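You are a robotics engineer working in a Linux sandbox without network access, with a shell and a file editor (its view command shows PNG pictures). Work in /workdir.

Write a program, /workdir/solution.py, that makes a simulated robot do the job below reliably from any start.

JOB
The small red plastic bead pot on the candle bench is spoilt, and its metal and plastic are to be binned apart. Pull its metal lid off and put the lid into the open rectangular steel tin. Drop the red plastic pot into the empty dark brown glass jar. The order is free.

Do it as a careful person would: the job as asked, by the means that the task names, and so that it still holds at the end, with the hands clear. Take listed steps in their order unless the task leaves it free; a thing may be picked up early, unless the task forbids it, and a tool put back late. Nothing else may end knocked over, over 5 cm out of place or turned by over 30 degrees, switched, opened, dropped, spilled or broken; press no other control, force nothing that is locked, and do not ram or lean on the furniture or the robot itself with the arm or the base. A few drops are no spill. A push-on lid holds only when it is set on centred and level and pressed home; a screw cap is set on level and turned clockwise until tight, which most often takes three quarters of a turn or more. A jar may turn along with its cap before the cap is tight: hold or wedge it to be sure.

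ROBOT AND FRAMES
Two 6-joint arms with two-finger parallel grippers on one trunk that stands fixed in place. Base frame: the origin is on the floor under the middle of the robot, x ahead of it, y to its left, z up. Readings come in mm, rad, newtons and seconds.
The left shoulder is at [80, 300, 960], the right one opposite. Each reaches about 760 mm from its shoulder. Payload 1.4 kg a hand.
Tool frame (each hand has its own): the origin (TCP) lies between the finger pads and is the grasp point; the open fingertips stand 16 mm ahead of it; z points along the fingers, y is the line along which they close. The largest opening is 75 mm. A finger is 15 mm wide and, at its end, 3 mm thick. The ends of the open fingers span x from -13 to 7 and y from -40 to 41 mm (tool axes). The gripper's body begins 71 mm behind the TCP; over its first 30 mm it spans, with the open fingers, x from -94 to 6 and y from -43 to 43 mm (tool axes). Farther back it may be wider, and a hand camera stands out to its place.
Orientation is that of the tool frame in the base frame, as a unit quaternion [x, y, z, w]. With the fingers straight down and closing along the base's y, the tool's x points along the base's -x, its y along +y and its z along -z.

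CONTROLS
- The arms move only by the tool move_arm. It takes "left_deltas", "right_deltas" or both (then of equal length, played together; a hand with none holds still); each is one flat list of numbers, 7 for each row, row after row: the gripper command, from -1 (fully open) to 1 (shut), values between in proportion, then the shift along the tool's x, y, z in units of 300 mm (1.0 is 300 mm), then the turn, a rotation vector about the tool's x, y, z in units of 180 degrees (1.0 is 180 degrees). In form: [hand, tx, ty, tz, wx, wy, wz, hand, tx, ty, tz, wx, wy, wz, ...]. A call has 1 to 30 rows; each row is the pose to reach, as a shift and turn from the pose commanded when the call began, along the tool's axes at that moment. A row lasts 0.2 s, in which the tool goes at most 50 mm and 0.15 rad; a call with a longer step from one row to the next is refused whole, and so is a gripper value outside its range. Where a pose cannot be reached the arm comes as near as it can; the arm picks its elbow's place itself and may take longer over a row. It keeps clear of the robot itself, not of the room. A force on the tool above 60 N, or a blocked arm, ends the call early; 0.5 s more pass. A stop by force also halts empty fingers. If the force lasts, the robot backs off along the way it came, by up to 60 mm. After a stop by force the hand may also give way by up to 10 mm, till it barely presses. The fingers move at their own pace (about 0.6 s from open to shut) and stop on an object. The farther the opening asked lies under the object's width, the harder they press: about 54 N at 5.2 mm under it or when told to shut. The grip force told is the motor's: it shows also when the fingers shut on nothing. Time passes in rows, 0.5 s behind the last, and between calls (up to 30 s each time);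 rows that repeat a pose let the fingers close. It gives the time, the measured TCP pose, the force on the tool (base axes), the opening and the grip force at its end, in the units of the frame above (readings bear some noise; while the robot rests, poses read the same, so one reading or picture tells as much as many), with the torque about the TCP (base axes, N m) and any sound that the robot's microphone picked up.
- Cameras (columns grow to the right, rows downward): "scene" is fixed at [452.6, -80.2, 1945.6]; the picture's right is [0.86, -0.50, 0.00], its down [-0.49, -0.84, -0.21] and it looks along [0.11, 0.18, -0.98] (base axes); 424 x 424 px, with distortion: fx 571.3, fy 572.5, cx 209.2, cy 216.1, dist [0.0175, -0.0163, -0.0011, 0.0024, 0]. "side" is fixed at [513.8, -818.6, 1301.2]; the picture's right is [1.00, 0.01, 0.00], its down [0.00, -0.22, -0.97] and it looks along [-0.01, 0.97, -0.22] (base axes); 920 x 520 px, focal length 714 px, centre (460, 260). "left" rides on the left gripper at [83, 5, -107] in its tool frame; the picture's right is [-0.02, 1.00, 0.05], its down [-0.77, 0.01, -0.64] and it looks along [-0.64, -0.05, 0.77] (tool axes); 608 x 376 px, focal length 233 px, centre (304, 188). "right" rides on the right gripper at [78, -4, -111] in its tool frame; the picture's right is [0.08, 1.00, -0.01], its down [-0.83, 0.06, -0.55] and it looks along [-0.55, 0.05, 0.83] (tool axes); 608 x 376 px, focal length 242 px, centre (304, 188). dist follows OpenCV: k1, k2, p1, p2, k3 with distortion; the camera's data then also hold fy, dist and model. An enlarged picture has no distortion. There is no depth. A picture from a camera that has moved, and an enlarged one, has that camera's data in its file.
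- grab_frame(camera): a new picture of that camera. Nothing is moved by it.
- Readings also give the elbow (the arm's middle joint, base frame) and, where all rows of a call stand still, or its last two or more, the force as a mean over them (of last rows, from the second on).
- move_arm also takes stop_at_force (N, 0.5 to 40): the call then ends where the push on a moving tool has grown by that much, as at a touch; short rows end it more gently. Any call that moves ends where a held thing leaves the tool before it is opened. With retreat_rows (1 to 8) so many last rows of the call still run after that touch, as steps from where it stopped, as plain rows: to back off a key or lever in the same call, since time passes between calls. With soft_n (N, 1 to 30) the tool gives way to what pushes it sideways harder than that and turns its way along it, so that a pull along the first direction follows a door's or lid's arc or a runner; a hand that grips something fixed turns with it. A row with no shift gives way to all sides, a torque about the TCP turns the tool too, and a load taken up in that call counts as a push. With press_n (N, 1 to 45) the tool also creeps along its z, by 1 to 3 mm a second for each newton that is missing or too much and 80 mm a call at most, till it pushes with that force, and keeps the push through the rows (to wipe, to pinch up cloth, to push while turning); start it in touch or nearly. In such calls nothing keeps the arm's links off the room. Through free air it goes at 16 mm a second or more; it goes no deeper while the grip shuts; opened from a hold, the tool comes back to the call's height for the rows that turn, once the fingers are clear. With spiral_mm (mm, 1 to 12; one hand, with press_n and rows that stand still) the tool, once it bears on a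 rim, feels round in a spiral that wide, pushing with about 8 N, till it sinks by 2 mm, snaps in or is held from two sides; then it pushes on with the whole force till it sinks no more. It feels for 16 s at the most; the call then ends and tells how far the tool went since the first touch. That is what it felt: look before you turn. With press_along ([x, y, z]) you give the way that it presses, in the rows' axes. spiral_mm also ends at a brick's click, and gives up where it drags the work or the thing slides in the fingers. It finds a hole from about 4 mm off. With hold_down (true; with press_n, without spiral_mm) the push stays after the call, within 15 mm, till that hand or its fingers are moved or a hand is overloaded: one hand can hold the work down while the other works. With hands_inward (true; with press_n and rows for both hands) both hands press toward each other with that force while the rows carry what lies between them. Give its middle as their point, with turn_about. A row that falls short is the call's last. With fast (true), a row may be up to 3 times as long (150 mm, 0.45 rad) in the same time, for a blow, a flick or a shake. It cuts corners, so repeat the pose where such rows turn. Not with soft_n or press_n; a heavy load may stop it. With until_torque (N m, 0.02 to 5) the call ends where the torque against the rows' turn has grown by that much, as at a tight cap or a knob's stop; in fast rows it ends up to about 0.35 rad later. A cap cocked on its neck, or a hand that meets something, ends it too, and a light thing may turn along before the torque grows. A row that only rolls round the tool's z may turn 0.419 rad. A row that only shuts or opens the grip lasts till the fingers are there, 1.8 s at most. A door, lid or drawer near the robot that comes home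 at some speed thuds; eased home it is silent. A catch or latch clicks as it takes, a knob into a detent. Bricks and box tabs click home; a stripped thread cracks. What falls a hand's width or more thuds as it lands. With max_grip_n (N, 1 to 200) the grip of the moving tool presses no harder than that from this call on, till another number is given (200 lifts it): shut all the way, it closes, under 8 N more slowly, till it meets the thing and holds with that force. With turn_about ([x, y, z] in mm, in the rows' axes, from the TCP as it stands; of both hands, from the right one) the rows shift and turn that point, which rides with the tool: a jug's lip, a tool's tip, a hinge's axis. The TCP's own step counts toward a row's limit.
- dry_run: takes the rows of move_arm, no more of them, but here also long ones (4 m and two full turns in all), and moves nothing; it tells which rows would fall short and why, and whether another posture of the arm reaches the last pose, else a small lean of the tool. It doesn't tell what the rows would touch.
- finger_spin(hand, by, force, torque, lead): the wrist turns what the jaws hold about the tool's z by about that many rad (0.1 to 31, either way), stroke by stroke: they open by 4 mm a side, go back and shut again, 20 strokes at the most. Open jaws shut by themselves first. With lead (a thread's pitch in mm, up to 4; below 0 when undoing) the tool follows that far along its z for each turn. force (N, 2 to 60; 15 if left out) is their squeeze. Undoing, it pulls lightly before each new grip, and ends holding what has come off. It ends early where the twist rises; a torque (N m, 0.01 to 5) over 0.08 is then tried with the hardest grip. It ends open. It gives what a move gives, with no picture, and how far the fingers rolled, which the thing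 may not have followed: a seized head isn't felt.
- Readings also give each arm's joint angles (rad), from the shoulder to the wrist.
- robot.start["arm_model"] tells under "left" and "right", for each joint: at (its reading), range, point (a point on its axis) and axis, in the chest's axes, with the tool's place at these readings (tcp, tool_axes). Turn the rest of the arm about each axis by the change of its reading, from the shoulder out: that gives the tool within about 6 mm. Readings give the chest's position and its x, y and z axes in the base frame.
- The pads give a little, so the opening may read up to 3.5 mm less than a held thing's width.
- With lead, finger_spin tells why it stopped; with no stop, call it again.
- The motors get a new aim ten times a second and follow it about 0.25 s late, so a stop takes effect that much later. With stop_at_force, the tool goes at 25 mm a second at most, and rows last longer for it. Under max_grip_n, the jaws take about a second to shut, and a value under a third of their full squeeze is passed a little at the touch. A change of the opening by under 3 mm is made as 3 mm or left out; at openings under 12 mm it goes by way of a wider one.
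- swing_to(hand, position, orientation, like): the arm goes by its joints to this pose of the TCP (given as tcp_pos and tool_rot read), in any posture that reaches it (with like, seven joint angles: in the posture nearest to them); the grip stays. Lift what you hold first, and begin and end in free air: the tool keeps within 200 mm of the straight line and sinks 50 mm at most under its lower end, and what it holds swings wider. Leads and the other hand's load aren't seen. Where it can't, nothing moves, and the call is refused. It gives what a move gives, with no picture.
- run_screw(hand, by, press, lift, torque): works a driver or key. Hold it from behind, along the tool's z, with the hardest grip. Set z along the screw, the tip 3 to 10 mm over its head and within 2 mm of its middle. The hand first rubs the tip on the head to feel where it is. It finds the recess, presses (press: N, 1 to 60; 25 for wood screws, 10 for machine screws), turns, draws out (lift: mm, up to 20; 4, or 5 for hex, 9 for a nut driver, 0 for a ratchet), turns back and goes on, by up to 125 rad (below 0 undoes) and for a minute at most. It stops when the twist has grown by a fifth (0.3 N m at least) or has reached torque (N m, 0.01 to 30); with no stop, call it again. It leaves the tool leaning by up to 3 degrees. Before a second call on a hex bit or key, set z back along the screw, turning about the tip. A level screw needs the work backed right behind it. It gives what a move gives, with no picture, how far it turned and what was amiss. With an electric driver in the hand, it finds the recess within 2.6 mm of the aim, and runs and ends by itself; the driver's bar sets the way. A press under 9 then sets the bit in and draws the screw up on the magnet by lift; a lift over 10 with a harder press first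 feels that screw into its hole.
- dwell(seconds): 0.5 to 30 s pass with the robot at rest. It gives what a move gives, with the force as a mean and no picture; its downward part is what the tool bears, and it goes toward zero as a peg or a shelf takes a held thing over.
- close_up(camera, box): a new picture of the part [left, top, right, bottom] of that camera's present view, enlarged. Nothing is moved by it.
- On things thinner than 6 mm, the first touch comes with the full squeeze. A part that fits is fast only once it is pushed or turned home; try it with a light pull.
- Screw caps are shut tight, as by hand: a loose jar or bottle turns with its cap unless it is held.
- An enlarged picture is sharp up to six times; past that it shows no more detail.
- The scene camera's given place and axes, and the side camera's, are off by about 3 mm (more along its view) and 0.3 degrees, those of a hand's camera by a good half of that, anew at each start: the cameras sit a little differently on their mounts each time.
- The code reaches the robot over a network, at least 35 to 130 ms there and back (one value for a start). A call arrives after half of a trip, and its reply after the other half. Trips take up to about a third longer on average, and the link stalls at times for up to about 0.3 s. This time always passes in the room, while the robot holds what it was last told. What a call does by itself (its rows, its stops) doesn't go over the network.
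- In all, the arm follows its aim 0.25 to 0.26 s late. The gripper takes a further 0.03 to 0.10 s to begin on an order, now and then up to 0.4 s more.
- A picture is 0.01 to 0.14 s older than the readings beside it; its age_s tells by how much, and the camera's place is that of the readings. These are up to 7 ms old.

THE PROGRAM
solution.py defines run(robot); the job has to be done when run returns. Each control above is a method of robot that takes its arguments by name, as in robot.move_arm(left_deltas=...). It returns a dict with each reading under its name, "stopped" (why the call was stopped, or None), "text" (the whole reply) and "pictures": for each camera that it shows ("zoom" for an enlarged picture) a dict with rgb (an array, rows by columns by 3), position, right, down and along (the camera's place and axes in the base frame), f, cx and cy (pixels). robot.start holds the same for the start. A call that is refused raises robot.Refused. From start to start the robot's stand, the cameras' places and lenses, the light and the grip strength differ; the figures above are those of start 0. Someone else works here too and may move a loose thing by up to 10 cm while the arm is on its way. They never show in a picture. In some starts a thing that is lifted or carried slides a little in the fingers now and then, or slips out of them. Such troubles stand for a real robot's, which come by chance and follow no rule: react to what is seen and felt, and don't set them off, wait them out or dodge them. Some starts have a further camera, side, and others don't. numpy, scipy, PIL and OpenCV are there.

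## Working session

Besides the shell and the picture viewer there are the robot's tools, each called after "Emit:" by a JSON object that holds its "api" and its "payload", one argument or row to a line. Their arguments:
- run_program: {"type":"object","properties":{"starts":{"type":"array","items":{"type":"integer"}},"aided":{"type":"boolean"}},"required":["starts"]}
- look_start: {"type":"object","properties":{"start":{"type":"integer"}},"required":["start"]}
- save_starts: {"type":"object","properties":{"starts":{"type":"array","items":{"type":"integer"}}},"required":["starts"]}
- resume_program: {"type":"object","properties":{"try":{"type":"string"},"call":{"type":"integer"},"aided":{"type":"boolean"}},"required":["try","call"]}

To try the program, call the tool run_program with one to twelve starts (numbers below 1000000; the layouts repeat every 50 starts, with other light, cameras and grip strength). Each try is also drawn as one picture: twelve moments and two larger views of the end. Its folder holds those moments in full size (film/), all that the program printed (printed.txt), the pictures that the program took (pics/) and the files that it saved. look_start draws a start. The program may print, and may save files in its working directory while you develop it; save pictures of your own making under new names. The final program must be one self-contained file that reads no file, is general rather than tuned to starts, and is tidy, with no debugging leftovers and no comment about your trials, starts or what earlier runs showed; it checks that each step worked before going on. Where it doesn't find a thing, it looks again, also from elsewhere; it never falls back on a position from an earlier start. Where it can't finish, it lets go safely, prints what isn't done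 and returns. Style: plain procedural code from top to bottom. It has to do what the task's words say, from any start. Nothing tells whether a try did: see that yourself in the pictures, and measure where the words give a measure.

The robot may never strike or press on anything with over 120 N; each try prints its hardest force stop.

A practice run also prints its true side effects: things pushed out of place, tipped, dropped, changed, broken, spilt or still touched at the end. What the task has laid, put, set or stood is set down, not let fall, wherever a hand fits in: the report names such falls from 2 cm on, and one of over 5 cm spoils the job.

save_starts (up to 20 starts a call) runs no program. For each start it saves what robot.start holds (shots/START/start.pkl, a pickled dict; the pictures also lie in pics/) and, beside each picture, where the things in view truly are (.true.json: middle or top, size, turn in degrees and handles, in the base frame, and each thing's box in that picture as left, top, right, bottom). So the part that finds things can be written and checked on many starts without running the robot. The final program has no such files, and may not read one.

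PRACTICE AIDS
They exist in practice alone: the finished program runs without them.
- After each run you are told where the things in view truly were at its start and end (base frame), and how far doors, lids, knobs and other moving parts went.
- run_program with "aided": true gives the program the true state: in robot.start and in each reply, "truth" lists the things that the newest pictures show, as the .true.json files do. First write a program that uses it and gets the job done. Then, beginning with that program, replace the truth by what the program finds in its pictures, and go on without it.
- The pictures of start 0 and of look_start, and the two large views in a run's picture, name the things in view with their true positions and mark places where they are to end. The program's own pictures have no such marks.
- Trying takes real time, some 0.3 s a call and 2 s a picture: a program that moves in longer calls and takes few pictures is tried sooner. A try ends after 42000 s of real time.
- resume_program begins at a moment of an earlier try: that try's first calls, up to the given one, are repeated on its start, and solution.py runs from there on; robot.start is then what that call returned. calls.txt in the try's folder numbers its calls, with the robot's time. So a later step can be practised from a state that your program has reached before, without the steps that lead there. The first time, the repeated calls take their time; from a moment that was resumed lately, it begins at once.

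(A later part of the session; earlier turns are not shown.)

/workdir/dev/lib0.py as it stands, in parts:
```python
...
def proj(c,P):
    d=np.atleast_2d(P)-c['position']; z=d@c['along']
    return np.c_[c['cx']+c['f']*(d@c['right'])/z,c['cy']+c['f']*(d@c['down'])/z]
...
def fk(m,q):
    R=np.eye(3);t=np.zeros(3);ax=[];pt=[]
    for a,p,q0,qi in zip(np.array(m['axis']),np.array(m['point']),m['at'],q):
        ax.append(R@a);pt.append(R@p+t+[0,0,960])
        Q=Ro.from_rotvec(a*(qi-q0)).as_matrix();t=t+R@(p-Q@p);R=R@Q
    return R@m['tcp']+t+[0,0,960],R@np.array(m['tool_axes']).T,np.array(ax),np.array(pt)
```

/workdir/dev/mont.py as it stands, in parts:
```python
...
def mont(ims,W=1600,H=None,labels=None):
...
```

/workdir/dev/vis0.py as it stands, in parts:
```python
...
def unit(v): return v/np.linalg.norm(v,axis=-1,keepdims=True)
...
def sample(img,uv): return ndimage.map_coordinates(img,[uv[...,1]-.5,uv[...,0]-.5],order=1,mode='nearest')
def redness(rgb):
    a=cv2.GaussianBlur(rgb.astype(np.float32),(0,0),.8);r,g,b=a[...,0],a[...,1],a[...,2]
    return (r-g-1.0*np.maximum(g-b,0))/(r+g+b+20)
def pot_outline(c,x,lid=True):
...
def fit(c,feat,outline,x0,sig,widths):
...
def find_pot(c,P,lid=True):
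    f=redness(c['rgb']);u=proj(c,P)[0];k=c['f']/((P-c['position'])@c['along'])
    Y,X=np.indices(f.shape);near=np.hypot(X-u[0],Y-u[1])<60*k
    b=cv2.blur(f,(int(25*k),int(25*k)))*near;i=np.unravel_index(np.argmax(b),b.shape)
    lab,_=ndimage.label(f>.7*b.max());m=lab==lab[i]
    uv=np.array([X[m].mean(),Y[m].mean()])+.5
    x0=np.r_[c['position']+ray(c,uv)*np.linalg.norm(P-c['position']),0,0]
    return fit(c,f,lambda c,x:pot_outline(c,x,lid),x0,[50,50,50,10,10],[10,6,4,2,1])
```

Emit:
{"api": "run_program", "payload": {
  "starts": [0,1,2,5],
  "aided": true
}}

```text
start 0: the program ran to its end; ended at 36 s after 69 calls; force stops 0; side effects: none; picture: runs/005_start0/film.png
truly, at the start (base frame, mm): pot of beads middle [568.0, -41.0, 920.0], turned -8.0 degrees; empty candle jar middle [729.0, 160.0, 938.0], turned -5.0 degrees; wax block middle [540.0, 300.0, 922.0], turned -21.0 degrees; grimy ring middle [691.0, -292.0, 902.0], turned 35.0 degrees; bead pot lid middle [568.0, -41.0, 945.0], turned -8.0 degrees; wax mould middle [729.0, -140.0, 925.0], turned -12.0 degrees; wicks drawer middle [623.0, 549.0, 684.0], slid to 0.0 (shut 0.0, open 400.0); wax melter temperature dial middle [753.0, 497.0, 990.0], turned to 0.0 degrees (shut 0.0, open 180.0); wax melter tap middle [700.0, 523.0, 1083.0], turned to 0.0 degrees (shut 0.0, open 90.0); scent oils drawer middle [730.0, -519.0, 684.0], slid to 0.0 (shut 0.0, open 400.0); wax blocks drawer middle [677.0, 15.0, 684.0], slid to 0.0 (shut 0.0, open 400.0)
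truly, at the end (base frame, mm): pot of beads middle [568.0, -41.0, 920.0], turned -8.0 degrees; empty candle jar middle [729.0, 160.0, 938.0], turned -5.0 degrees; bead pot lid middle [568.0, -41.0, 945.0], turned -8.0 degrees; wax block middle [540.0, 300.0, 922.0], turned -21.0 degrees; wax mould middle [729.0, -140.0, 925.0], turned -12.0 degrees; grimy ring middle [691.0, -292.0, 902.0], turned 35.0 degrees; wax melter tap middle [700.0, 523.0, 1083.0], turned to 0.0 degrees (shut 0.0, open 90.0); wax melter temperature dial middle [753.0, 497.0, 990.0], turned to 0.0 degrees (shut 0.0, open 180.0); wax blocks drawer middle [677.0, 15.0, 684.0], slid to 0.0 (shut 0.0, open 400.0)
truly, parts that move: wicks drawer slides from 0 (shut) to 400 (open) mm: 0 at the start, 0 to 0 on the way, 0 at the end; wax melter temperature dial turns from 0 (shut) to 180 (open) degrees: 0 at the start, 0 to 0 on the way, 0 at the end; wax melter tap turns from 0 (shut) to 90 (open) degrees: 0 at the start, 0 to 0 on the way, 0 at the end; scent oils drawer slides from 0 (shut) to 400 (open) mm: 0 at the start, 0 to 0 on the way, 0 at the end; wax blocks drawer slides from 0 (shut) to 400 (open) mm: 0 at the start, 0 to 0 on the way, 0 at the end; ultrasonic cleaner start key slides from 0 (shut) to 2 (open) mm: -0 at the start, -0 to -0 on the way, -0 at the end
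t [-0.8 -0.1 -0.2] F [0.8, -2.5, 2.2] open 75.0 0.1 stop None
pot [568. -41. 920.]
t10.8 left to [504.6 -11.4 985. ] err [2.1 0.6 7.7] rot [-0.6 -0.   0. ] F [1.2, 0.4, 2.5] open 75.0 0.1 stop None
pot [568. -41. 920.]
t11.9 left to [513.6 -15.6 995. ] err [ -0.    1.1 -11.8] rot [0.9 0.7 0.1] F [-1.5, 0.1, -3.4] open 75.0 0.1 stop None
pot [568. -41. 920.]
t13.0 left to [ 513.6  -15.6 1010. ] err [ -1.1  -0.1 -10.8] rot [ 0.9  0.7 -0.2] F [-5.0, 2.2, -3.7] open 75.0 0.2 stop None
pot [568. -41. 920.]
t14.3 left to [ 508.9  -30.6 1020. ] err [-0.   2.7  1.8] rot [-0.1 -0.1 -0.4] F [-5.9, 6.5, -2.2] open 75.0 0.0 stop None
pot [568. -41. 920.]
t16.3 left to [ 529.4    5.  1020. ] err [-0.5 -0.4  6.9] rot [-0.7 -0.5  0.4] F [-8.1, 4.5, -3.1] open 75.0 0.1 stop None
pot [568. -41. 920.]
t18.1 left to [ 461.5   33.6 1020. ] err [-0.   1.5  3.6] rot [-0.6 -0.2 -0.5] F [-7.7, 5.3, -5.9] open 75.0 0.1 stop None
pot [568. -41. 920.]
t19.5 left to [ 518.9   -6.6 1030. ] err [-1.6  3.9  2.6] rot [0.4 0.1 0.2] F [-5.0, 3.4, -1.3] open 75.0 0.1 stop None
pot [568. -41. 920.]
t22.0 left to [398.8 300.5 987.2] err [ 1.7 -1.9  5.5] rot [-0.5 -0.9 -0.1] F [-2.0, 0.2, -0.4] open 75.0 0.1 stop None
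t24.1 right to [ 486.4  -79.  1030. ] err [-0.6 -1.9  1.6] rot [ 0.1  0.4 -0.4] F [3.4, 1.2, 3.0] open 75.0 0.1 stop None
pot [568. -41. 920.]
t25.2 right to [ 540.8  -53.7 1015. ] err [-2.5 -3.1  1.9] rot [ 0.1  0.6 -0.4] F [-4.0, -1.5, -1.4] open 75.0 0.0 stop None
pot [568. -41. 920.]
t26.7 right to [ 525.6  -83.4 1015. ] err [ 2.6  1.5 -2.5] rot [-0.1  0.3 -0.4] F [-4.0, -0.4, -3.0] open 75.0 0.1 stop None
pot [568. -41. 920.]
t28.6 right to [ 508.2  -46.2 1015. ] err [ 0.7 -1.8  6.3] rot [ 0.6 -0.7  0.4] F [-3.4, -2.1, -0.8] open 75.0 0.1 stop None
pot [568. -41. 920.]
t30.2 right to [ 513.6  -66.4 1015. ] err [-0.1  1.7 -3.2] rot [-0.1  0.5 -0.1] F [6.9, 4.6, 1.9] open 75.0 0.1 stop None
pot [568. -41. 920.]
t31.5 right to [ 504.6  -70.6 1005. ] err [ 1.1  1.4 -4.3] rot [-0.   0.9  0. ] F [4.6, 3.1, -0.2] open 75.0 0.0 stop None
pot [568. -41. 920.]
t33.3 right to [513.6 -66.4 990. ] err [-1.   1.3  3.4] rot [-0.  -0.8  0. ] F [-1.6, -1.0, 0.0] open 75.0 0.0 stop None
pot [568. -41. 920.]
t34.8 right to [ 468.3  -87.5 1010. ] err [-1.9 -0.3  3.5] rot [-0.2 -0.7  0.2] F [-10.0, -5.1, -5.6] open 75.0 0.2 stop None
pot [568. -41. 920.]
t36.1 right to [ 486.4  -79.  1030. ] err [-0.4  0.8 -2.7] rot [-0.1  0.8 -0. ] F [2.3, 1.4, 0.8] open 75.0 0.1 stop None
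pot [568. -41. 920.]

start 1: the program ran to its end; ended at 39 s after 69 calls; force stops 0; side effects: none; picture: runs/005_start1/film.png
truly, at the start (base frame, mm): pot of beads middle [519.0, -114.0, 916.0], turned 3.0 degrees; empty candle jar middle [694.0, 39.0, 935.0], turned 13.0 degrees; bead pot lid middle [519.0, -114.0, 941.0], turned 3.0 degrees; grimy ring middle [635.0, -428.0, 899.0], turned -28.0 degrees; wax block middle [596.0, 121.0, 919.0], turned -55.0 degrees; wax mould middle [674.0, -266.0, 921.0], turned 19.0 degrees; wicks drawer middle [619.0, 453.0, 681.0], slid to 0.0 (shut 0.0, open 400.0); wax melter temperature dial middle [744.0, 392.0, 986.0], turned to 0.0 degrees (shut 0.0, open 180.0); wax melter tap middle [693.0, 422.0, 1080.0], turned to 0.0 degrees (shut 0.0, open 90.0); wax blocks drawer middle [636.0, -83.0, 681.0], slid to 0.0 (shut 0.0, open 400.0)
truly, at the end (base frame, mm): pot of beads middle [519.0, -114.0, 916.0], turned 3.0 degrees; empty candle jar middle [694.0, 39.0, 935.0], turned 13.0 degrees; bead pot lid middle [519.0, -114.0, 941.0], turned 3.0 degrees; wax block middle [596.0, 121.0, 919.0], turned -55.0 degrees; wax mould middle [674.0, -266.0, 921.0], turned 19.0 degrees; wax melter tap middle [693.0, 422.0, 1080.0], turned to 0.0 degrees (shut 0.0, open 90.0); grimy ring middle [635.0, -428.0, 899.0], turned -28.0 degrees; wax melter temperature dial middle [744.0, 392.0, 986.0], turned to 0.0 degrees (shut 0.0, open 180.0); wax blocks drawer middle [636.0, -83.0, 681.0], slid to 0.0 (shut 0.0, open 400.0); wicks drawer middle [619.0, 453.0, 681.0], slid to 0.0 (shut 0.0, open 400.0)
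truly, parts that move: wicks drawer slides from 0 (shut) to 400 (open) mm: 0 at the start, 0 to 0 on the way, 0 at the end; wax melter temperature dial turns from 0 (shut) to 180 (open) degrees: 0 at the start, 0 to 0 on the way, 0 at the end; wax melter tap turns from 0 (shut) to 90 (open) degrees: 0 at the start, 0 to 0 on the way, 0 at the end; wax blocks drawer slides from 0 (shut) to 400 (open) mm: 0 at the start, 0 to 0 on the way, 0 at the end; ultrasonic cleaner start key slides from 0 (shut) to 2 (open) mm: -0 at the start, -0 to -0 on the way, -0 at the end
op None
pot [ 519. -114.  916.]
t11.8 left to [455.6 -84.4 981. ] err [ 1.  -0.4  6. ] rot [-0.5 -0.1 -0.3] F [1.5, -0.8, 2.7] open 74.9 0.1 stop None
pot [ 519. -114.  916.]
t13.1 left to [464.6 -88.6 991. ] err [ -2.5   0.1 -11.2] rot [ 1.1  0.6 -0. ] F [-0.7, -0.5, -4.8] open 74.9 0.1 stop None
pot [ 519. -114.  916.]
t14.5 left to [ 464.6  -88.6 1006. ] err [ -1.8   0.1 -10.5] rot [ 0.8  0.6 -0.2] F [-1.7, 0.5, -2.1] open 74.9 0.1 stop None
pot [ 519. -114.  916.]
t16.0 left to [ 459.9 -103.6 1016. ] err [-0.7  2.   1.3] rot [-0.  -0.1 -0.3] F [-3.9, 6.6, -2.6] open 74.9 0.0 stop None
pot [ 519. -114.  916.]
t18.4 left to [ 480.4  -68.  1016. ] err [-0.7 -0.7 -6.9] rot [0.5 0.6 0.3] F [-3.4, 2.4, -3.3] open 74.9 0.1 stop None
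pot [ 519. -114.  916.]
t20.2 left to [ 412.5  -39.4 1016. ] err [0.4 0.8 2.1] rot [-0.4 -0.4 -0. ] F [-5.7, 6.8, -4.8] open 74.9 0.1 stop None
pot [ 519. -114.  916.]
t21.6 left to [ 469.9  -79.6 1026. ] err [-3.5 -0.4  3.8] rot [-0.1  0.2 -0.2] F [0.8, 0.0, 1.1] open 74.9 0.1 stop None
pot [ 519. -114.  916.]
t24.4 left to [397.8 301.4 985.6] err [-1.5 -2.1  0. ] rot [-0.1 -0.1 -0.1] F [-1.6, -0.6, -1.7] open 74.9 0.0 stop None
t26.5 right to [ 437.4 -152.  1026. ] err [ 1.3 -1.  -2.7] rot [-0.3  0.5 -0.3] F [4.4, 1.3, 2.6] open 74.9 0.0 stop None
pot [ 519. -114.  916.]
t27.7 right to [ 491.8 -126.7 1011. ] err [-2.9 -2.1  0.5] rot [-0.4  0.3 -0.3] F [-6.5, -3.1, -2.5] open 74.9 0.1 stop None
pot [ 519. -114.  916.]
t29.2 right to [ 476.6 -156.4 1011. ] err [ 2.2  1.7 -2. ] rot [ 0.1 -0.1  0. ] F [4.9, 1.8, 1.1] open 74.9 0.0 stop None
pot [ 519. -114.  916.]
t31.2 right to [ 459.2 -119.2 1011. ] err [-0.3 -1.9  2.4] rot [ 0.2 -0.5  0.1] F [-4.1, -3.5, -0.5] open 74.9 0.0 stop None
pot [ 519. -114.  916.]
t32.8 right to [ 464.6 -139.4 1011. ] err [-0.   1.4 -2.8] rot [-0.3  0.9 -0.1] F [3.7, 2.8, 1.7] open 74.9 0.1 stop None
pot [ 519. -114.  916.]
t34.2 right to [ 455.6 -143.6 1001. ] err [ 0.3  1.3 -1.6] rot [-0.5  0.4 -0.1] F [5.8, 3.5, 1.7] open 74.9 0.2 stop None
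pot [ 519. -114.  916.]
t36.1 right to [ 464.6 -139.4  986. ] err [-2.  -0.7  2.1] rot [ 0.4 -0.2 -0.2] F [-5.0, -2.2, -2.9] open 74.9 0.0 stop None
pot [ 519. -114.  916.]
t37.7 right to [ 419.3 -160.5 1006. ] err [-0.9 -0.2  2.2] rot [ 0.4 -0.4 -0.1] F [-6.3, -2.5, -3.7] open 74.9 0.1 stop None
pot [ 519. -114.  916.]
t39.1 right to [ 437.4 -152.  1026. ] err [ 0.6 -0.4 -2. ] rot [-0.5  0.6 -0. ] F [6.1, 2.3, 2.5] open 74.9 0.1 stop None
pot [ 519. -114.  916.]

start 2: the program ran to its end; ended at 42 s after 69 calls; force stops 0; side effects: none; picture: runs/005_start2/film.png
truly, at the start (base frame, mm): pot of beads middle [552.0, -147.0, 927.0], turned 9.0 degrees; empty candle jar middle [748.0, 24.0, 946.0], turned 15.0 degrees; grimy ring middle [557.0, -425.0, 910.0], turned 6.0 degrees; bead pot lid middle [552.0, -147.0, 952.0], turned 9.0 degrees; wax mould middle [702.0, -255.0, 932.0], turned -10.0 degrees; wax block middle [675.0, 147.0, 928.0], turned -135.0 degrees; wax blocks drawer middle [683.0, -115.0, 692.0], slid to 0.0 (shut 0.0, open 400.0); wicks drawer middle [718.0, 421.0, 692.0], slid to 0.0 (shut 0.0, open 400.0)
truly, at the end (base frame, mm): pot of beads middle [552.0, -147.0, 927.0], turned 9.0 degrees; empty candle jar middle [748.0, 24.0, 946.0], turned 15.0 degrees; bead pot lid middle [552.0, -147.0, 952.0], turned 9.0 degrees; wax mould middle [702.0, -255.0, 932.0], turned -10.0 degrees; grimy ring middle [557.0, -425.0, 910.0], turned 6.0 degrees; wax block middle [675.0, 147.0, 928.0], turned -135.0 degrees; wax blocks drawer middle [683.0, -115.0, 692.0], slid to 0.0 (shut 0.0, open 400.0); wax melter tap middle [790.0, 383.0, 1091.0], turned to 0.0 degrees (shut 0.0, open 90.0)
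truly, parts that move: wax blocks drawer slides from 0 (shut) to 400 (open) mm: 0 at the start, 0 to 0 on the way, 0 at the end; wicks drawer slides from 0 (shut) to 400 (open) mm: 0 at the start, 0 to 0 on the way, 0 at the end; wax melter tap turns from 0 (shut) to 90 (open) degrees: 0 at the start, 0 to 0 on the way, 0 at the end; wax melter temperature dial turns from 0 (shut) to 180 (open) degrees: 0 at the start, 0 to 0 on the way, 0 at the end; ultrasonic cleaner start key slides from 0 (shut) to 2 (open) mm: -0 at the start, -0 to -0 on the way, -0 at the end
]
t16.0 left to [ 497.6 -121.6 1017. ] err [  0.4  -3.  -10.1] rot [ 1.   0.2 -0.3] F [1.3, -2.2, -0.7] open 75.0 0.0 stop None
pot [ 552. -147.  927.]
t17.6 left to [ 492.9 -136.6 1027. ] err [ 1.4 -1.1 -1.1] rot [-0.  -0.1 -0.3] F [1.0, -0.7, 1.0] open 75.0 0.1 stop None
pot [ 552. -147.  927.]
t19.8 left to [ 513.4 -101.  1027. ] err [  1.   -4.7 -13.9] rot [ 0.8  0.9 -0.3] F [-1.6, 0.1, -0.2] open 75.0 0.1 stop None
pot [ 552. -147.  927.]
   !! left hand out of reach, approached as far as the arm can: row 5 (row 5: the arm can't take that pose from this posture; short by 12.0 mm and 0.105 rad)
t21.7 left to [ 445.5  -72.4 1027. ] err [15.8 -6.2  3.7] rot [-4.1 -4.6 -2.9] F [-0.8, 1.6, 1.0] open 75.0 0.2 stop None
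pot [ 552. -147.  927.]
   !! left hand out of reach, approached as far as the arm can: row 1 (row 1: the arm can't take that pose from this posture; short by 11.0 mm and 0.017 rad)
t22.9 left to [ 502.9 -112.6 1037. ] err [-30.9  25.3 -10.7] rot [ 3.8  5.7 -2.4] F [-2.7, 2.9, 0.1] open 75.0 0.0 stop None
pot [ 552. -147.  927.]
t25.9 left to [396.8 300.3 984.7] err [-1.1 -1.9  1.1] rot [ 0.  -1.   0.5] F [1.1, -0.8, 1.4] open 75.0 0.1 stop None
t28.1 right to [ 470.4 -185.  1037. ] err [ 2.1  0.6 -2.1] rot [-0.   0.7 -0.4] F [7.8, 2.4, 4.1] open 75.0 0.1 stop None
pot [ 552. -147.  927.]
t29.5 right to [ 524.8 -159.7 1022. ] err [-0.9 -2.  -2.3] rot [-0.5  0.8 -0.4] F [-5.7, -1.8, -2.8] open 75.0 0.0 stop None
pot [ 552. -147.  927.]
t31.0 right to [ 509.6 -189.4 1022. ] err [ 0.7  1.1 -6.4] rot [-0.3  1.1 -0.2] F [-4.7, 0.6, -4.5] open 75.0 0.2 stop None
pot [ 552. -147.  927.]
t33.3 right to [ 492.2 -152.2 1022. ] err [-1.6 -0.8 -4.4] rot [-0.1  0.4  0.4] F [3.7, 1.1, 0.9] open 75.0 0.1 stop None
pot [ 552. -147.  927.]
t35.1 right to [ 497.6 -172.4 1022. ] err [-0.2  1.  -3.6] rot [-0.2  0.7 -0.2] F [1.2, 1.6, -0.7] open 75.0 0.1 stop None
pot [ 552. -147.  927.]
t36.7 right to [ 488.6 -176.6 1012. ] err [ 0.7  0.1 -4.7] rot [-0.3  0.6 -0.1] F [2.7, 1.3, 0.5] open 75.0 0.1 stop None
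pot [ 552. -147.  927.]
t38.7 right to [ 497.6 -172.4  997. ] err [-1.4 -1.2  0.8] rot [ 0.4 -0.4 -0.1] F [-3.0, -1.6, 0.3] open 75.0 0.0 stop None
pot [ 552. -147.  927.]
t40.4 right to [ 452.3 -193.5 1017. ] err [0.5 0.4 2.3] rot [ 0.6 -0.4  0.1] F [-7.5, -2.5, -4.6] open 75.0 0.0 stop None
pot [ 552. -147.  927.]
t42.0 right to [ 470.4 -185.  1037. ] err [-0.3  0.7 -1.5] rot [-0.4  0.5  0.4] F [5.6, 2.9, 3.4] open 75.0 0.0 stop None
pot [ 552. -147.  927.]

start 5: the program ran to its end; ended at 39 s after 69 calls; force stops 0; side effects: none; picture: runs/005_start5/film.png
truly, at the start (base frame, mm): pot of beads middle [554.0, -178.0, 918.0], turned -10.0 degrees; empty candle jar middle [741.0, -8.0, 937.0], turned -9.0 degrees; bead pot lid middle [554.0, -178.0, 944.0], turned -10.0 degrees; grimy ring middle [564.0, -481.0, 901.0], turned 47.0 degrees; wax mould middle [692.0, -280.0, 923.0], turned -9.0 degrees; wax block middle [631.0, 52.0, 921.0], turned -85.0 degrees; wicks drawer middle [686.0, 403.0, 683.0], slid to 0.0 (shut 0.0, open 400.0); wax blocks drawer middle [672.0, -134.0, 683.0], slid to 0.0 (shut 0.0, open 400.0); wax melter tap middle [759.0, 368.0, 1082.0], turned to 0.0 degrees (shut 0.0, open 90.0)
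truly, at the end (base frame, mm): pot of beads middle [554.0, -178.0, 918.0], turned -10.0 degrees; empty candle jar middle [741.0, -8.0, 937.0], turned -9.0 degrees; bead pot lid middle [554.0, -178.0, 944.0], turned -10.0 degrees; wax mould middle [692.0, -280.0, 923.0], turned -9.0 degrees; grimy ring middle [564.0, -481.0, 901.0], turned 47.0 degrees; wax block middle [631.0, 52.0, 921.0], turned -85.0 degrees; wax melter tap middle [759.0, 368.0, 1082.0], turned to 0.0 degrees (shut 0.0, open 90.0); wax blocks drawer middle [672.0, -134.0, 683.0], slid to 0.0 (shut 0.0, open 400.0); wicks drawer middle [686.0, 403.0, 683.0], slid to 0.0 (shut 0.0, open 400.0)
truly, parts that move: wicks drawer slides from 0 (shut) to 400 (open) mm: 0 at the start, 0 to 0 on the way, 0 at the end; wax blocks drawer slides from 0 (shut) to 400 (open) mm: 0 at the start, 0 to 0 on the way, 0 at the end; wax melter tap turns from 0 (shut) to 90 (open) degrees: 0 at the start, 0 to 0 on the way, 0 at the end; ultrasonic cleaner start key slides from 0 (shut) to 2 (open) mm: -0 at the start, -0 to -0 on the way, -0 at the end; wax melter temperature dial turns from 0 (shut) to 180 (open) degrees: 0 at the start, 0 to 0 on the way, 0 at the end
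.]
t14.5 left to [ 499.6 -152.6 1008. ] err [-1.7 -2.6 -4.4] rot [ 0.6 -0.2 -0.3] F [-4.6, 4.2, -2.2] open 74.9 0.1 stop None
pot [ 554. -178.  918.]
t16.0 left to [ 494.9 -167.6 1018. ] err [ 0.3  0.4 -1.4] rot [-0.1 -0.6 -1.4] F [-4.4, 7.4, -1.8] open 74.9 0.1 stop None
pot [ 554. -178.  918.]
t18.0 left to [ 515.4 -132.  1018. ] err [  1.9  -1.6 -14. ] rot [ 0.4  0.2 -1. ] F [6.8, -5.5, 1.2] open 74.9 0.0 stop None
pot [ 554. -178.  918.]
   !! left hand out of reach, approached as far as the arm can: row 4 (row 4: the arm can't take that pose from this posture; short by 6.0 mm and 0.052 rad)
t19.7 left to [ 447.5 -103.4 1018. ] err [20.5 -5.9 -6.5] rot [-5.6 -6.7 -5.6] F [-3.8, 4.7, -1.5] open 74.9 0.1 stop None
pot [ 554. -178.  918.]
   !! left hand out of reach, approached as far as the arm can: row 1 (row 1: the arm can't take that pose from this posture; short by 26.0 mm and 0.07 rad)
t20.7 left to [ 504.9 -143.6 1028. ] err [-36.2  33.9 -12.5] rot [ 3.2  4.7 -5.4] F [-0.6, 0.5, -0.8] open 74.9 0.1 stop None
pot [ 554. -178.  918.]
t23.7 left to [398.2 299.4 985.2] err [-3.6 -1.9 -0.3] rot [-0.  -0.7  0.1] F [-7.0, -0.2, -1.9] open 74.9 0.0 stop None
t25.7 right to [ 472.4 -216.  1028. ] err [ 1.  -2.9 -3.4] rot [-0.1  1.  -0.7] F [2.5, 0.2, 0.5] open 74.9 0.1 stop None
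pot [ 554. -178.  918.]
t27.1 right to [ 526.8 -190.7 1013. ] err [-2.6 -2.3  0.3] rot [-0.5  0.2 -0. ] F [2.2, -0.7, 0.9] open 74.9 0.0 stop None
pot [ 554. -178.  918.]
t28.5 right to [ 511.6 -220.4 1013. ] err [-0.7  0.1  1.6] rot [-0.3 -0.3 -0.4] F [-0.8, 0.9, -1.2] open 74.9 0.1 stop None
pot [ 554. -178.  918.]
t30.5 right to [ 494.2 -183.2 1013. ] err [ 2.   0.1 -3.2] rot [0.1 0.2 0.4] F [1.1, -0.5, -0.4] open 74.9 0.1 stop None
pot [ 554. -178.  918.]
t32.1 right to [ 499.6 -203.4 1013. ] err [ 0.3  1.  -3.1] rot [ 0.   1.  -0.2] F [5.5, 0.8, 0.9] open 74.9 0.0 stop None
pot [ 554. -178.  918.]
t33.5 right to [ 490.6 -207.6 1003. ] err [ 1.3  0.4 -3.2] rot [-0.6  0.5 -0.1] F [4.2, 0.1, 1.2] open 74.9 0.1 stop None
pot [ 554. -178.  918.]
t35.4 right to [ 499.6 -203.4  988. ] err [-1.9 -1.3  0.4] rot [ 0.4 -0.2 -0. ] F [-8.0, -0.4, -4.1] open 74.9 0.1 stop None
pot [ 554. -178.  918.]
t37.0 right to [ 454.3 -224.5 1008. ] err [-1.1 -0.5  1. ] rot [ 0.5 -0.2 -0.3] F [-7.3, -2.0, -4.4] open 74.9 0.1 stop None
pot [ 554. -178.  918.]
t38.4 right to [ 472.4 -216.  1028. ] err [ 0.7  0.7 -1.9] rot [-0.5  0.3  0.6] F [0.9, 0.1, 0.3] open 74.9 0.1 stop None
pot [ 554. -178.  918.]
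```

```bash
cd /workdir; cat > dev/t3.py <<'E'
exec(open('dev/lib0.py').read());exec(open('dev/vis0.py').read())
from scipy.optimize import least_squares
import sys
sys.path.insert(0,'dev');from mont import mont
D={};ims=[]
for s in(0,1,2,5):
    L=pickle.load(open(f'runs/005_start{s}/log.pkl','rb'));arm=pickle.load(open(f'runs/005_start{s}/arm.pkl','rb'))
    for h in('left','right'):
        out=[]
        for i,e in enumerate(L):
            if e['cam']!=h or e['tag']!='z':continue
            P=np.array(e['T']['pot of beads']['centre'])
            x0=find_pot(L[i-1]['pic'],P)[0];c=e['pic']
            x,q,_=fit(c,redness(c['rgb']),pot_outline,x0,[50,50,50,20,20],[4,2,1,.6])
            p=np.array(e['r'][h+'_tcp_pos']);R=Ro.from_quat(e['r'][h+'_tool_rot']).as_matrix();jq=np.array(e['r'][h+'_joint angles'])
            pf,Rf,_,_=fk(arm[h],jq)
            if s in(0,2):print(s,h[0],'tilt %.0f'%np.degrees(np.arccos(-R[2,2])),x-np.r_[P,0,0],'%.2f'%q,'fk',pf-p,'cam',R.T@(c['position']-p))
            out.append((x,q,jq,c['position'],np.c_[c['right'],c['down'],c['along']],P))
            if s==2:
                im=c['rgb'][...,::-1].copy()
                for u in pot_outline(c,x)[0]:cv2.circle(im,(int(u[0]),int(u[1])),2,(0,255,0),-1)
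                ims.append(im)
        D[s,h]=(arm[h],out)
pickle.dump(D,open('dev/cal.pkl','wb'))
cv2.imwrite('v.png',mont(ims,H=160))
E
python3 dev/t3.py
```

```text
0 l tilt 45 [  3.5 -17.3  26.8  -5.9  10.2] 0.94 fk [0.  0.4 0.1] cam [  83.4    5.5 -107.5]
0 l tilt 50 [  3.  -18.4  26.4  -6.9  11.6] 0.92 fk [-0.3 -0.1 -0.5] cam [  83.3    6.4 -106.4]
0 l tilt 59 [ -2.  -16.6  29.5  -6.4  13. ] 0.93 fk [ 0.   0.4 -0.3] cam [  84.2    5.8 -107.3]
0 l tilt 69 [ -2.3 -12.1  32.7  -6.8  13.2] 0.92 fk [ 0.1  0.3 -0.8] cam [  83.5    5.3 -107.3]
0 l tilt 80 [ -6.9 -10.5  33.7  -7.2  13. ] 0.99 fk [-0.2  0.1 -1.1] cam [  83.6    5.5 -107.3]
0 l tilt 88 [ -3.8 -15.4  39.5  -9.9  11. ] 0.94 fk [-0.1 -0.1  0.1] cam [  83.8    5.4 -107.4]
0 l tilt 79 [-7.4 -8.8 34.7 -7.7 13.3] 1.00 fk [ 0.1  0.4 -0.5] cam [  83.9    5.4 -107.4]
0 l tilt 69 [ -2.8 -11.4  32.7  -6.8  13.5] 0.93 fk [-0.3 -0.2 -0.6] cam [  83.2    5.6 -107.3]
0 l tilt 60 [ -2.2 -19.   27.3  -6.6  13.3] 0.94 fk [ 0.  -0.1  0.4] cam [  83.7    5.1 -107.2]
0 l tilt 61 [  0.  -10.8  30.3  -5.8  11.2] 0.90 fk [ 0.   0.  -0.7] cam [  83.6    5.3 -107.3]
0 l tilt 31 [  9.7 -18.8  24.4  -3.6   8.4] 0.93 fk [-0.2 -0.3 -0. ] cam [  83.5    5.4 -107.2]
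0 l tilt 45 [  4.  -18.7  26.7  -5.4  10.4] 0.96 fk [0.3 0.2 0.3] cam [  83.5    5.7 -107.3]
0 r tilt 35 [-4.6 -0.4 -0.9  1.6  1.2] 0.94 fk [ 0.4 -0.2  0.9] cam [  76.8   -2.9 -110.9]
0 r tilt 42 [ -3.4  -3.6 -17.6   5.7  -3.7] 0.54 fk [ 0.2 -0.1 -0.1] cam [  77.6   -2.6 -111.4]
0 r tilt 42 [-2.1 -2.5 -1.   1.2  0.7] 0.90 fk [ 0.3 -0.6  0.5] cam [  78.    -2.8 -111.6]
0 r tilt 43 [-4.5 -1.5 -0.3  1.7  1.8] 0.93 fk [ 0.1 -0.3  0. ] cam [  77.5   -2.4 -111.5]
0 r tilt 59 [ 0.3 -3.5 -3.4  0.5  1.7] 0.89 fk [-0.2  0.3 -0.1] cam [  77.8   -2.8 -111.3]
0 r tilt 74 [ 1.6 -2.7 -5.4 -0.4  2.1] 0.94 fk [-0.3  0.3  0. ] cam [  77.4   -2.8 -111.4]
0 r tilt 43 [-1.  -2.5 -2.   1.3  1.3] 0.92 fk [ 0.   0.  -0.3] cam [  77.5   -3.  -111.1]
0 r tilt 21 [-4.6 -1.4  0.   2.   0.4] 0.94 fk [ 0.3 -0.4 -0.2] cam [  77.4   -3.1 -111.7]
0 r tilt 34 [-3.6 -2.5 -0.6  1.5  1.1] 0.92 fk [ 0.4 -0.3  0.3] cam [  77.3   -2.5 -111.5]
2 l tilt 43 [ 1.3  3.1  4.5 -1.1  1.4] 0.83 fk [-0.1 -0.1 -0.9] cam [  75.6   10.7 -107.7]
2 l tilt 44 [ 0.7  3.2  4.3 -1.1  1.2] 0.83 fk [-0.5 -0.4  0.2] cam [  76.3   10.2 -107.2]
2 l tilt 59 [ 2.4  0.3 -9.8 -2.2  3. ] 0.69 fk [ 0.3  0.9 -0.2] cam [  76.4   10.1 -107.5]
2 l tilt 69 [  1.6  -0.5 -10.8  -1.3   1.4] 0.61 fk [-0.2  0.1 -0.6] cam [  76.3   10.5 -107.6]
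2 l tilt 79 [ 1.7 -1.4  3.5 -1.1  3.1] 1.00 fk [-0.5 -0.4 -0.1] cam [  76.7   10.  -108.1]
2 l tilt 89 [ 2.  -2.1  2.1  0.1  3. ] 0.96 fk [ 0.1 -0.   0.3] cam [  76.1   10.4 -107.2]
2 l tilt 79 [ 4.2  0.5  3.4 -0.7  3. ] 0.99 fk [-0.3 -0.3 -0.2] cam [  76.1   10.  -107.3]
2 l tilt 69 [ 3.6  1.7 -5.9 -2.4  2. ] 0.78 fk [0.1 0.1 0.7] cam [  76.    10.5 -107.1]
2 l tilt 60 [ 2.9  0.9 -3.1 -2.9  0.7] 0.60 fk [0.3 0.  0.4] cam [  76.1   10.7 -107. ]
2 l tilt 59 [ 3.4  0.9  4.6 -0.8  2.4] 0.85 fk [0.5 0.1 0.4] cam [  76.2   11.3 -107.1]
2 l tilt 36 [ 0.9  3.3  3.9 -0.9  1.5] 0.88 fk [-0.2 -0.3  0.2] cam [  75.9   10.1 -107.7]
2 l tilt 38 [ 1.   3.9  4.2 -1.3  1.4] 0.83 fk [0.4 0.5 0.4] cam [  76.4   10.4 -107.2]
2 r tilt 34 [ 0.6  3.6  4.7 -1.4 -1.6] 0.81 fk [-0.3  0.4 -0.1] cam [  82.2   -3.6 -111.3]
2 r tilt 41 [ 0.4  3.2 -1.7 -7.5 -4.4] 0.65 fk [ 0.1 -0.   0.2] cam [  82.5   -4.1 -111.4]
2 r tilt 41 [ 0.2  0.2  5.2 -1.1 -1.8] 0.90 fk [-0.1  0.2 -0. ] cam [  82.1   -4.1 -111.8]
2 r tilt 42 [ 1.5  2.2  4.6 -1.3 -0.5] 0.89 fk [0.6 0.1 0.4] cam [  82.3   -4.  -111.3]
2 r tilt 59 [ 0.7 -0.   4.1 -2.1 -1.5] 0.81 fk [0.5 0.4 0.1] cam [  82.5   -4.1 -111.4]
2 r tilt 74 [ 0.2  0.2  3.3 -3.8 -1.6] 0.89 fk [-0.2 -0.2 -0.2] cam [  82.7   -4.  -111.6]
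2 r tilt 43 [ 0.6  2.8  3.7 -1.4 -1.4] 0.85 fk [ 0.3 -0.   0.5] cam [  82.7   -4.  -111.1]
2 r tilt 21 [ 0.9  3.   3.3 -0.4 -0.9] 0.88 fk [ 0.   0.8 -0.2] cam [  82.5   -4.  -111.2]
2 r tilt 34 [ 1.3  1.1  4.3 -0.9 -1.4] 0.86 fk [ 0.2  0.1 -0.4] cam [  82.4   -4.1 -111.2]
```

View /workdir/v.png

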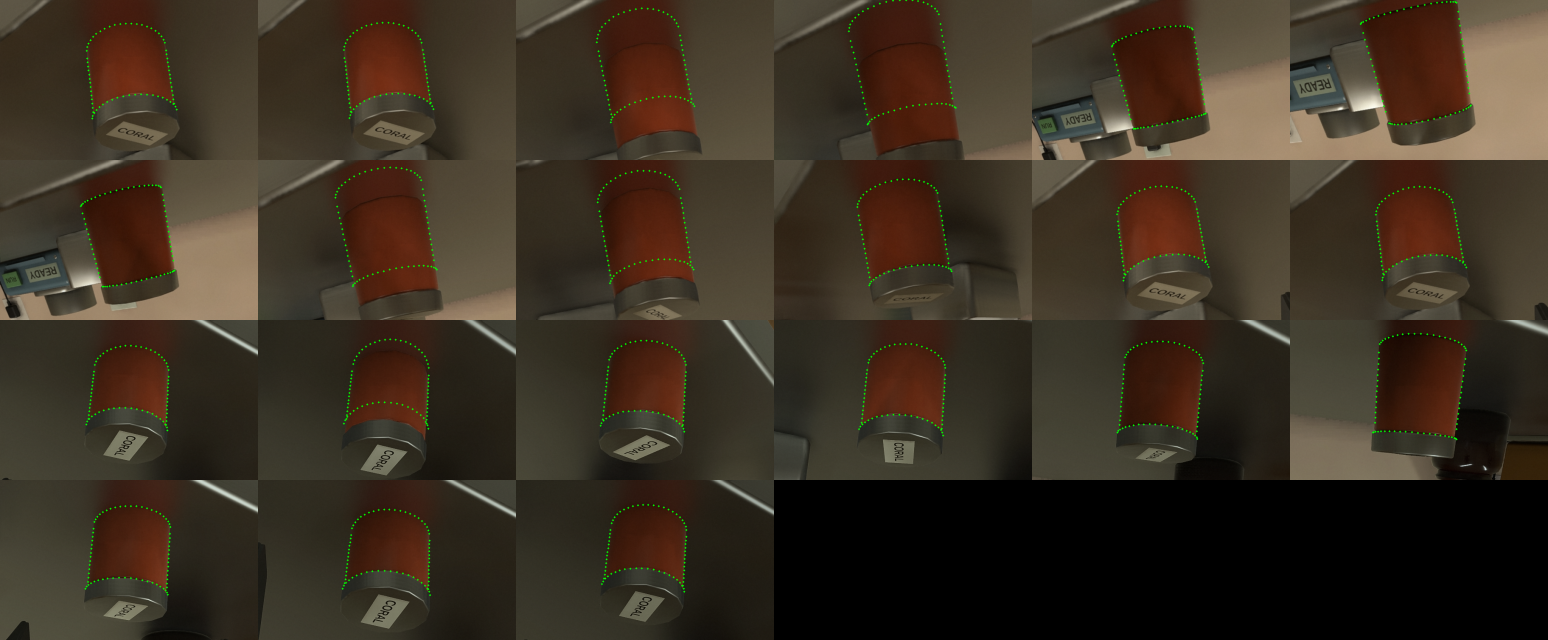

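```bash
cd /workdir; python3 - <<'E'
s=open('dev/vis0.py').read()
s=s.replace("""    return fit(c,f,lambda c,x:pot_outline(c,x,lid),x0,[50,50,50,10,10],[10,6,4,2,1])
""","""    ol=lambda c,x:pot_outline(c,x,lid)
    F=[fit(c,f,ol,x0+[0,0,dz,0,0],[50,50,50,10,10],[8,4,2,1]) for dz in(0,10,20)]
    def sc(x):
        uv,n=ol(c,x);return np.mean(sample(f,uv-1.5*n)-sample(f,uv+1.5*n))
    return max(F,key=lambda r:sc(r[0]))
""")
open('dev/vis0.py','w').write(s)
E
python3 dev/t3.py >/dev/null
cat > dev/t4.py <<'E'
exec(open('dev/lib0.py').read());exec(open('dev/vis0.py').read())
from scipy.optimize import least_squares
D=pickle.load(open('dev/cal.pkl','rb'))
JI=[0,1,3,4,5,6]
def grav(m,q):
    p,R,ax,pt=fk(m,q)
    ms=[(1,1.4,(pt[1]+pt[3])/2),(3,1.0,(pt[3]+pt[4])/2),(4,.45,pt[5]),(5,.4,pt[6]),(6,.6,p+R@[-44,0,-95])]
    return np.array([sum(w*np.cross(c-pt[j],[0,0,-9.81e-3])@ax[j] for k,w,c in ms if k>=j) for j in range(7)])
def res(th,m,obs,sig,full=False):
    out=[]
    for x,q,jq,cp,cR,P,g,p,R in obs:
        dq=np.zeros(7);dq[JI]=np.radians(th[:6]);dq[[1,3,4]]+=np.radians(th[6:9])*g[[1,3,4]]/[10,6,1.5]
        p2,R2,_,_=fk(m,jq+dq);p2=p2+R2@th[12:15];R2=R2@Ro.from_rotvec(np.radians(th[9:12])).as_matrix()
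        X=p2+R2@R.T@(x[:3]-p);a=R2@R.T@unit(np.r_[x[3:],100])
        out.append(np.r_[X-P,a[:2]*100])
    if full:return np.array(out)
    return np.r_[np.ravel(out)/.7,th/sig]
e=1e-3
M={'off':[2]*6+[e]*3+[.2]*3+[2]*3,'off+g':[2]*6+[1]*3+[.2]*3+[2]*3,'all':[2]*6+[1]*3+[3]*3+[3]*3}
for k,(m,obs) in D.items():
    obs=[o+(grav(m,o[2]),)+fk(m,o[2])[:2] for o in obs if o[1]>.75]
    for n,sig in M.items():
        r=least_squares(res,np.zeros(15),args=(m,obs,np.array(sig)));f=res(r.x,m,obs,sig,True)
        print(k,len(obs),n.ljust(6),'rms',np.sqrt((f**2).mean(0)),r.x)
E
python3 dev/t4.py
cat > dev/t5.py <<'E'
exec(open('dev/lib0.py').read())
import sys;sys.path.insert(0,'dev');from mont import mont
ims=[]
for s in (0,1,2,3,4,5):
  for h in('left','right'):
    d=pickle.load(open(f'shots/{s}/start.pkl','rb'));c=d['pictures'][h]
    p=np.array(d[h+'_tcp_pos']);R=Ro.from_quat(d[h+'_tool_rot']).as_matrix()
    uv=proj(c,p+np.array([[x,y,16] for x in(-7,0,7) for y in(-37.5,37.5)])@R.T);m=uv.mean(0);k=3
    A=np.array([[k,0,260-k*m[0]],[0,k,60-k*m[1]]]);im=cv2.warpAffine(c['rgb'][...,::-1],A,(520,180),flags=cv2.INTER_CUBIC)
    for q in uv:q=A@[q[0]-.5,q[1]-.5,1];cv2.circle(im,(int(q[0]),int(q[1])),2,(0,255,0),-1)
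    ims.append(im)
cv2.imwrite('v.png',mont(ims))
E
python3 dev/t5.py
```

```text
(0, 'left') 12 off    rms [2.  2.6 2.5 1.6 1.2] [-0.7  4.3 -3.7  5.8  1.4 -2.8 -0.  -0.   0.  -0.3 -0.2  0.1 -6.6 -4.2 -4.4]
(0, 'left') 12 off+g  rms [2.1 2.4 1.9 1.2 1.1] [-0.5  4.  -1.1  3.3  1.8 -2.7 -0.9 -1.8  2.6 -0.2  0.2  0.1 -4.2 -3.9  1.3]
(0, 'left') 12 all    rms [2.1 2.4 1.9 1.1 1.1] [-0.8  3.7 -0.5  3.   0.7 -0.1 -0.8 -2.1  2.7 -1.6  0.3  2.5 -4.  -3.1  1.7]
(0, 'right') 9 off    rms [0.5 0.8 1.2 0.4 0.2] [ 0.2 -1.1  1.8 -1.6  0.7  1.4  0.  -0.  -0.   0.1  0.1  0.  -1.5  1.1  2.8]
(0, 'right') 9 off+g  rms [0.5 0.8 0.6 0.5 0.3] [ 0.2 -1.9  1.5 -1.6  0.7  1.5  1.2 -0.1  0.2  0.1 -0.   0.  -1.3  1.2  1.7]
(0, 'right') 9 all    rms [0.5 0.7 0.5 0.5 0.4] [-0.1 -1.9  1.5 -1.6  0.   1.1  1.2 -0.1  0.3  1.  -0.2  0.5 -1.5  2.7  1.8]
(1, 'left') 9 off    rms [1.  1.1 0.7 1.  0.4] [-0.3  0.7 -0.2  1.5  1.1  4.3  0.   0.   0.  -0.2  0.  -0.  -4.4 -2.2 -1.7]
(1, 'left') 9 off+g  rms [1.  1.1 0.4 1.  0.4] [-0.2 -0.1 -0.4  1.1  1.2  4.3  0.7 -0.   0.7 -0.1  0.  -0.  -4.  -2.1 -1.3]
(1, 'left') 9 all    rms [0.9 1.1 0.5 0.9 0.4] [-0.4  0.  -0.1  1.1  0.4  2.3  0.6 -0.   0.7 -1.2 -0.2 -2.3 -5.1 -3.8 -1.3]
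(1, 'right') 7 off    rms [0.5 1.2 1.6 1.1 0.8] [-0.1  2.8 -2.5  3.5  0.1 -2.  -0.   0.   0.   0.1 -0.4 -0.   0.3 -2.3  1.9]
(1, 'right') 7 off+g  rms [0.4 1.  0.7 0.6 0.6] [-0.1  2.8 -2.4  2.5  0.1 -2.  -1.   0.1  1.6  0.  -0.1 -0.   0.9 -1.8  5.9]
(1, 'right') 7 all    rms [0.4 0.9 0.7 0.6 0.5] [-0.1  2.6 -2.3  2.4  0.2 -1.3 -1.   0.1  1.8 -0.1 -0.1 -0.8  0.9 -2.7  6.8]
(2, 'left') 12 off    rms [0.9 0.9 0.8 0.6 0.6] [-0.  -0.1  1.1 -0.5 -0.8 -1.   0.   0.   0.  -0.1  0.3  0.  -2.6 -0.9  0.2]
(2, 'left') 12 off+g  rms [0.8 1.  0.4 0.5 0.5] [ 0.  -0.8 -0.4 -0.6 -0.6 -1.   0.8  1.2  0.4 -0.   0.3  0.  -2.8 -1.1 -0.1]
(2, 'left') 12 all    rms [0.8 0.9 0.4 0.5 0.5] [ 0.  -0.9 -0.2 -0.9 -0.6 -0.1  0.6  1.2  0.3 -0.1  0.8  0.9 -1.4 -0.8  0.6]
(2, 'right') 9 off    rms [0.4 1.1 0.9 0.9 0.6] [ 0.4  0.4 -0.2  0.6  0.7  0.2  0.   0.   0.   0.1  0.2  0.  -0.7 -1.7  0.5]
(2, 'right') 9 off+g  rms [0.5 1.1 0.6 0.8 0.6] [ 0.3 -0.2 -0.8  0.2  0.7  0.2  0.8  0.3  0.9  0.1  0.2  0.  -0.2 -1.4  1.6]
(2, 'right') 9 all    rms [0.5 1.  0.7 0.7 0.5] [ 0.2 -0.6 -0.6 -0.3  0.3 -0.2  0.7  0.5  1.   0.4  0.8  0.4  0.8 -1.   3.3]
(5, 'left') 11 off    rms [1.5 1.3 1.3 0.9 0.6] [-0.9  1.1 -0.2  2.5 -0.7  0.6 -0.  -0.  -0.   0.   0.4  0.  -1.7 -5.5  3.1]
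(5, 'left') 11 off+g  rms [1.4 1.2 1.3 0.8 0.7] [-1.   2.1  0.2  3.4 -1.   0.5 -0.8 -0.2 -1.5 -0.   0.4  0.  -2.2 -5.8  1.9]
(5, 'left') 11 all    rms [1.4 1.2 1.3 0.9 0.6] [-1.   1.8  0.3  2.9 -0.7  1.5 -0.8 -0.  -1.4  0.1  1.   1.2 -0.1 -5.9  2.5]
(5, 'right') 7 off    rms [1.5 1.1 1.9 1.3 1.1] [-1.6  1.9 -0.9  1.6 -2.3 -1.8 -0.   0.   0.   0.3 -0.  -0.1 -5.4  4.9  1.1]
(5, 'right') 7 off+g  rms [1.5 1.1 1.6 1.2 1.1] [-1.5  3.2 -1.5  1.5 -2.1 -1.7 -1.6  0.3  0.6  0.2 -0.  -0.1 -4.8  5.3  2. ]
(5, 'right') 7 all    rms [1.4 1.1 1.4 1.2 0.9] [-2.2  3.2 -1.5  1.8 -3.2  1.1 -1.3  0.2  0.3  1.7 -0.1 -2.6 -5.6  6.7  1.8]
```

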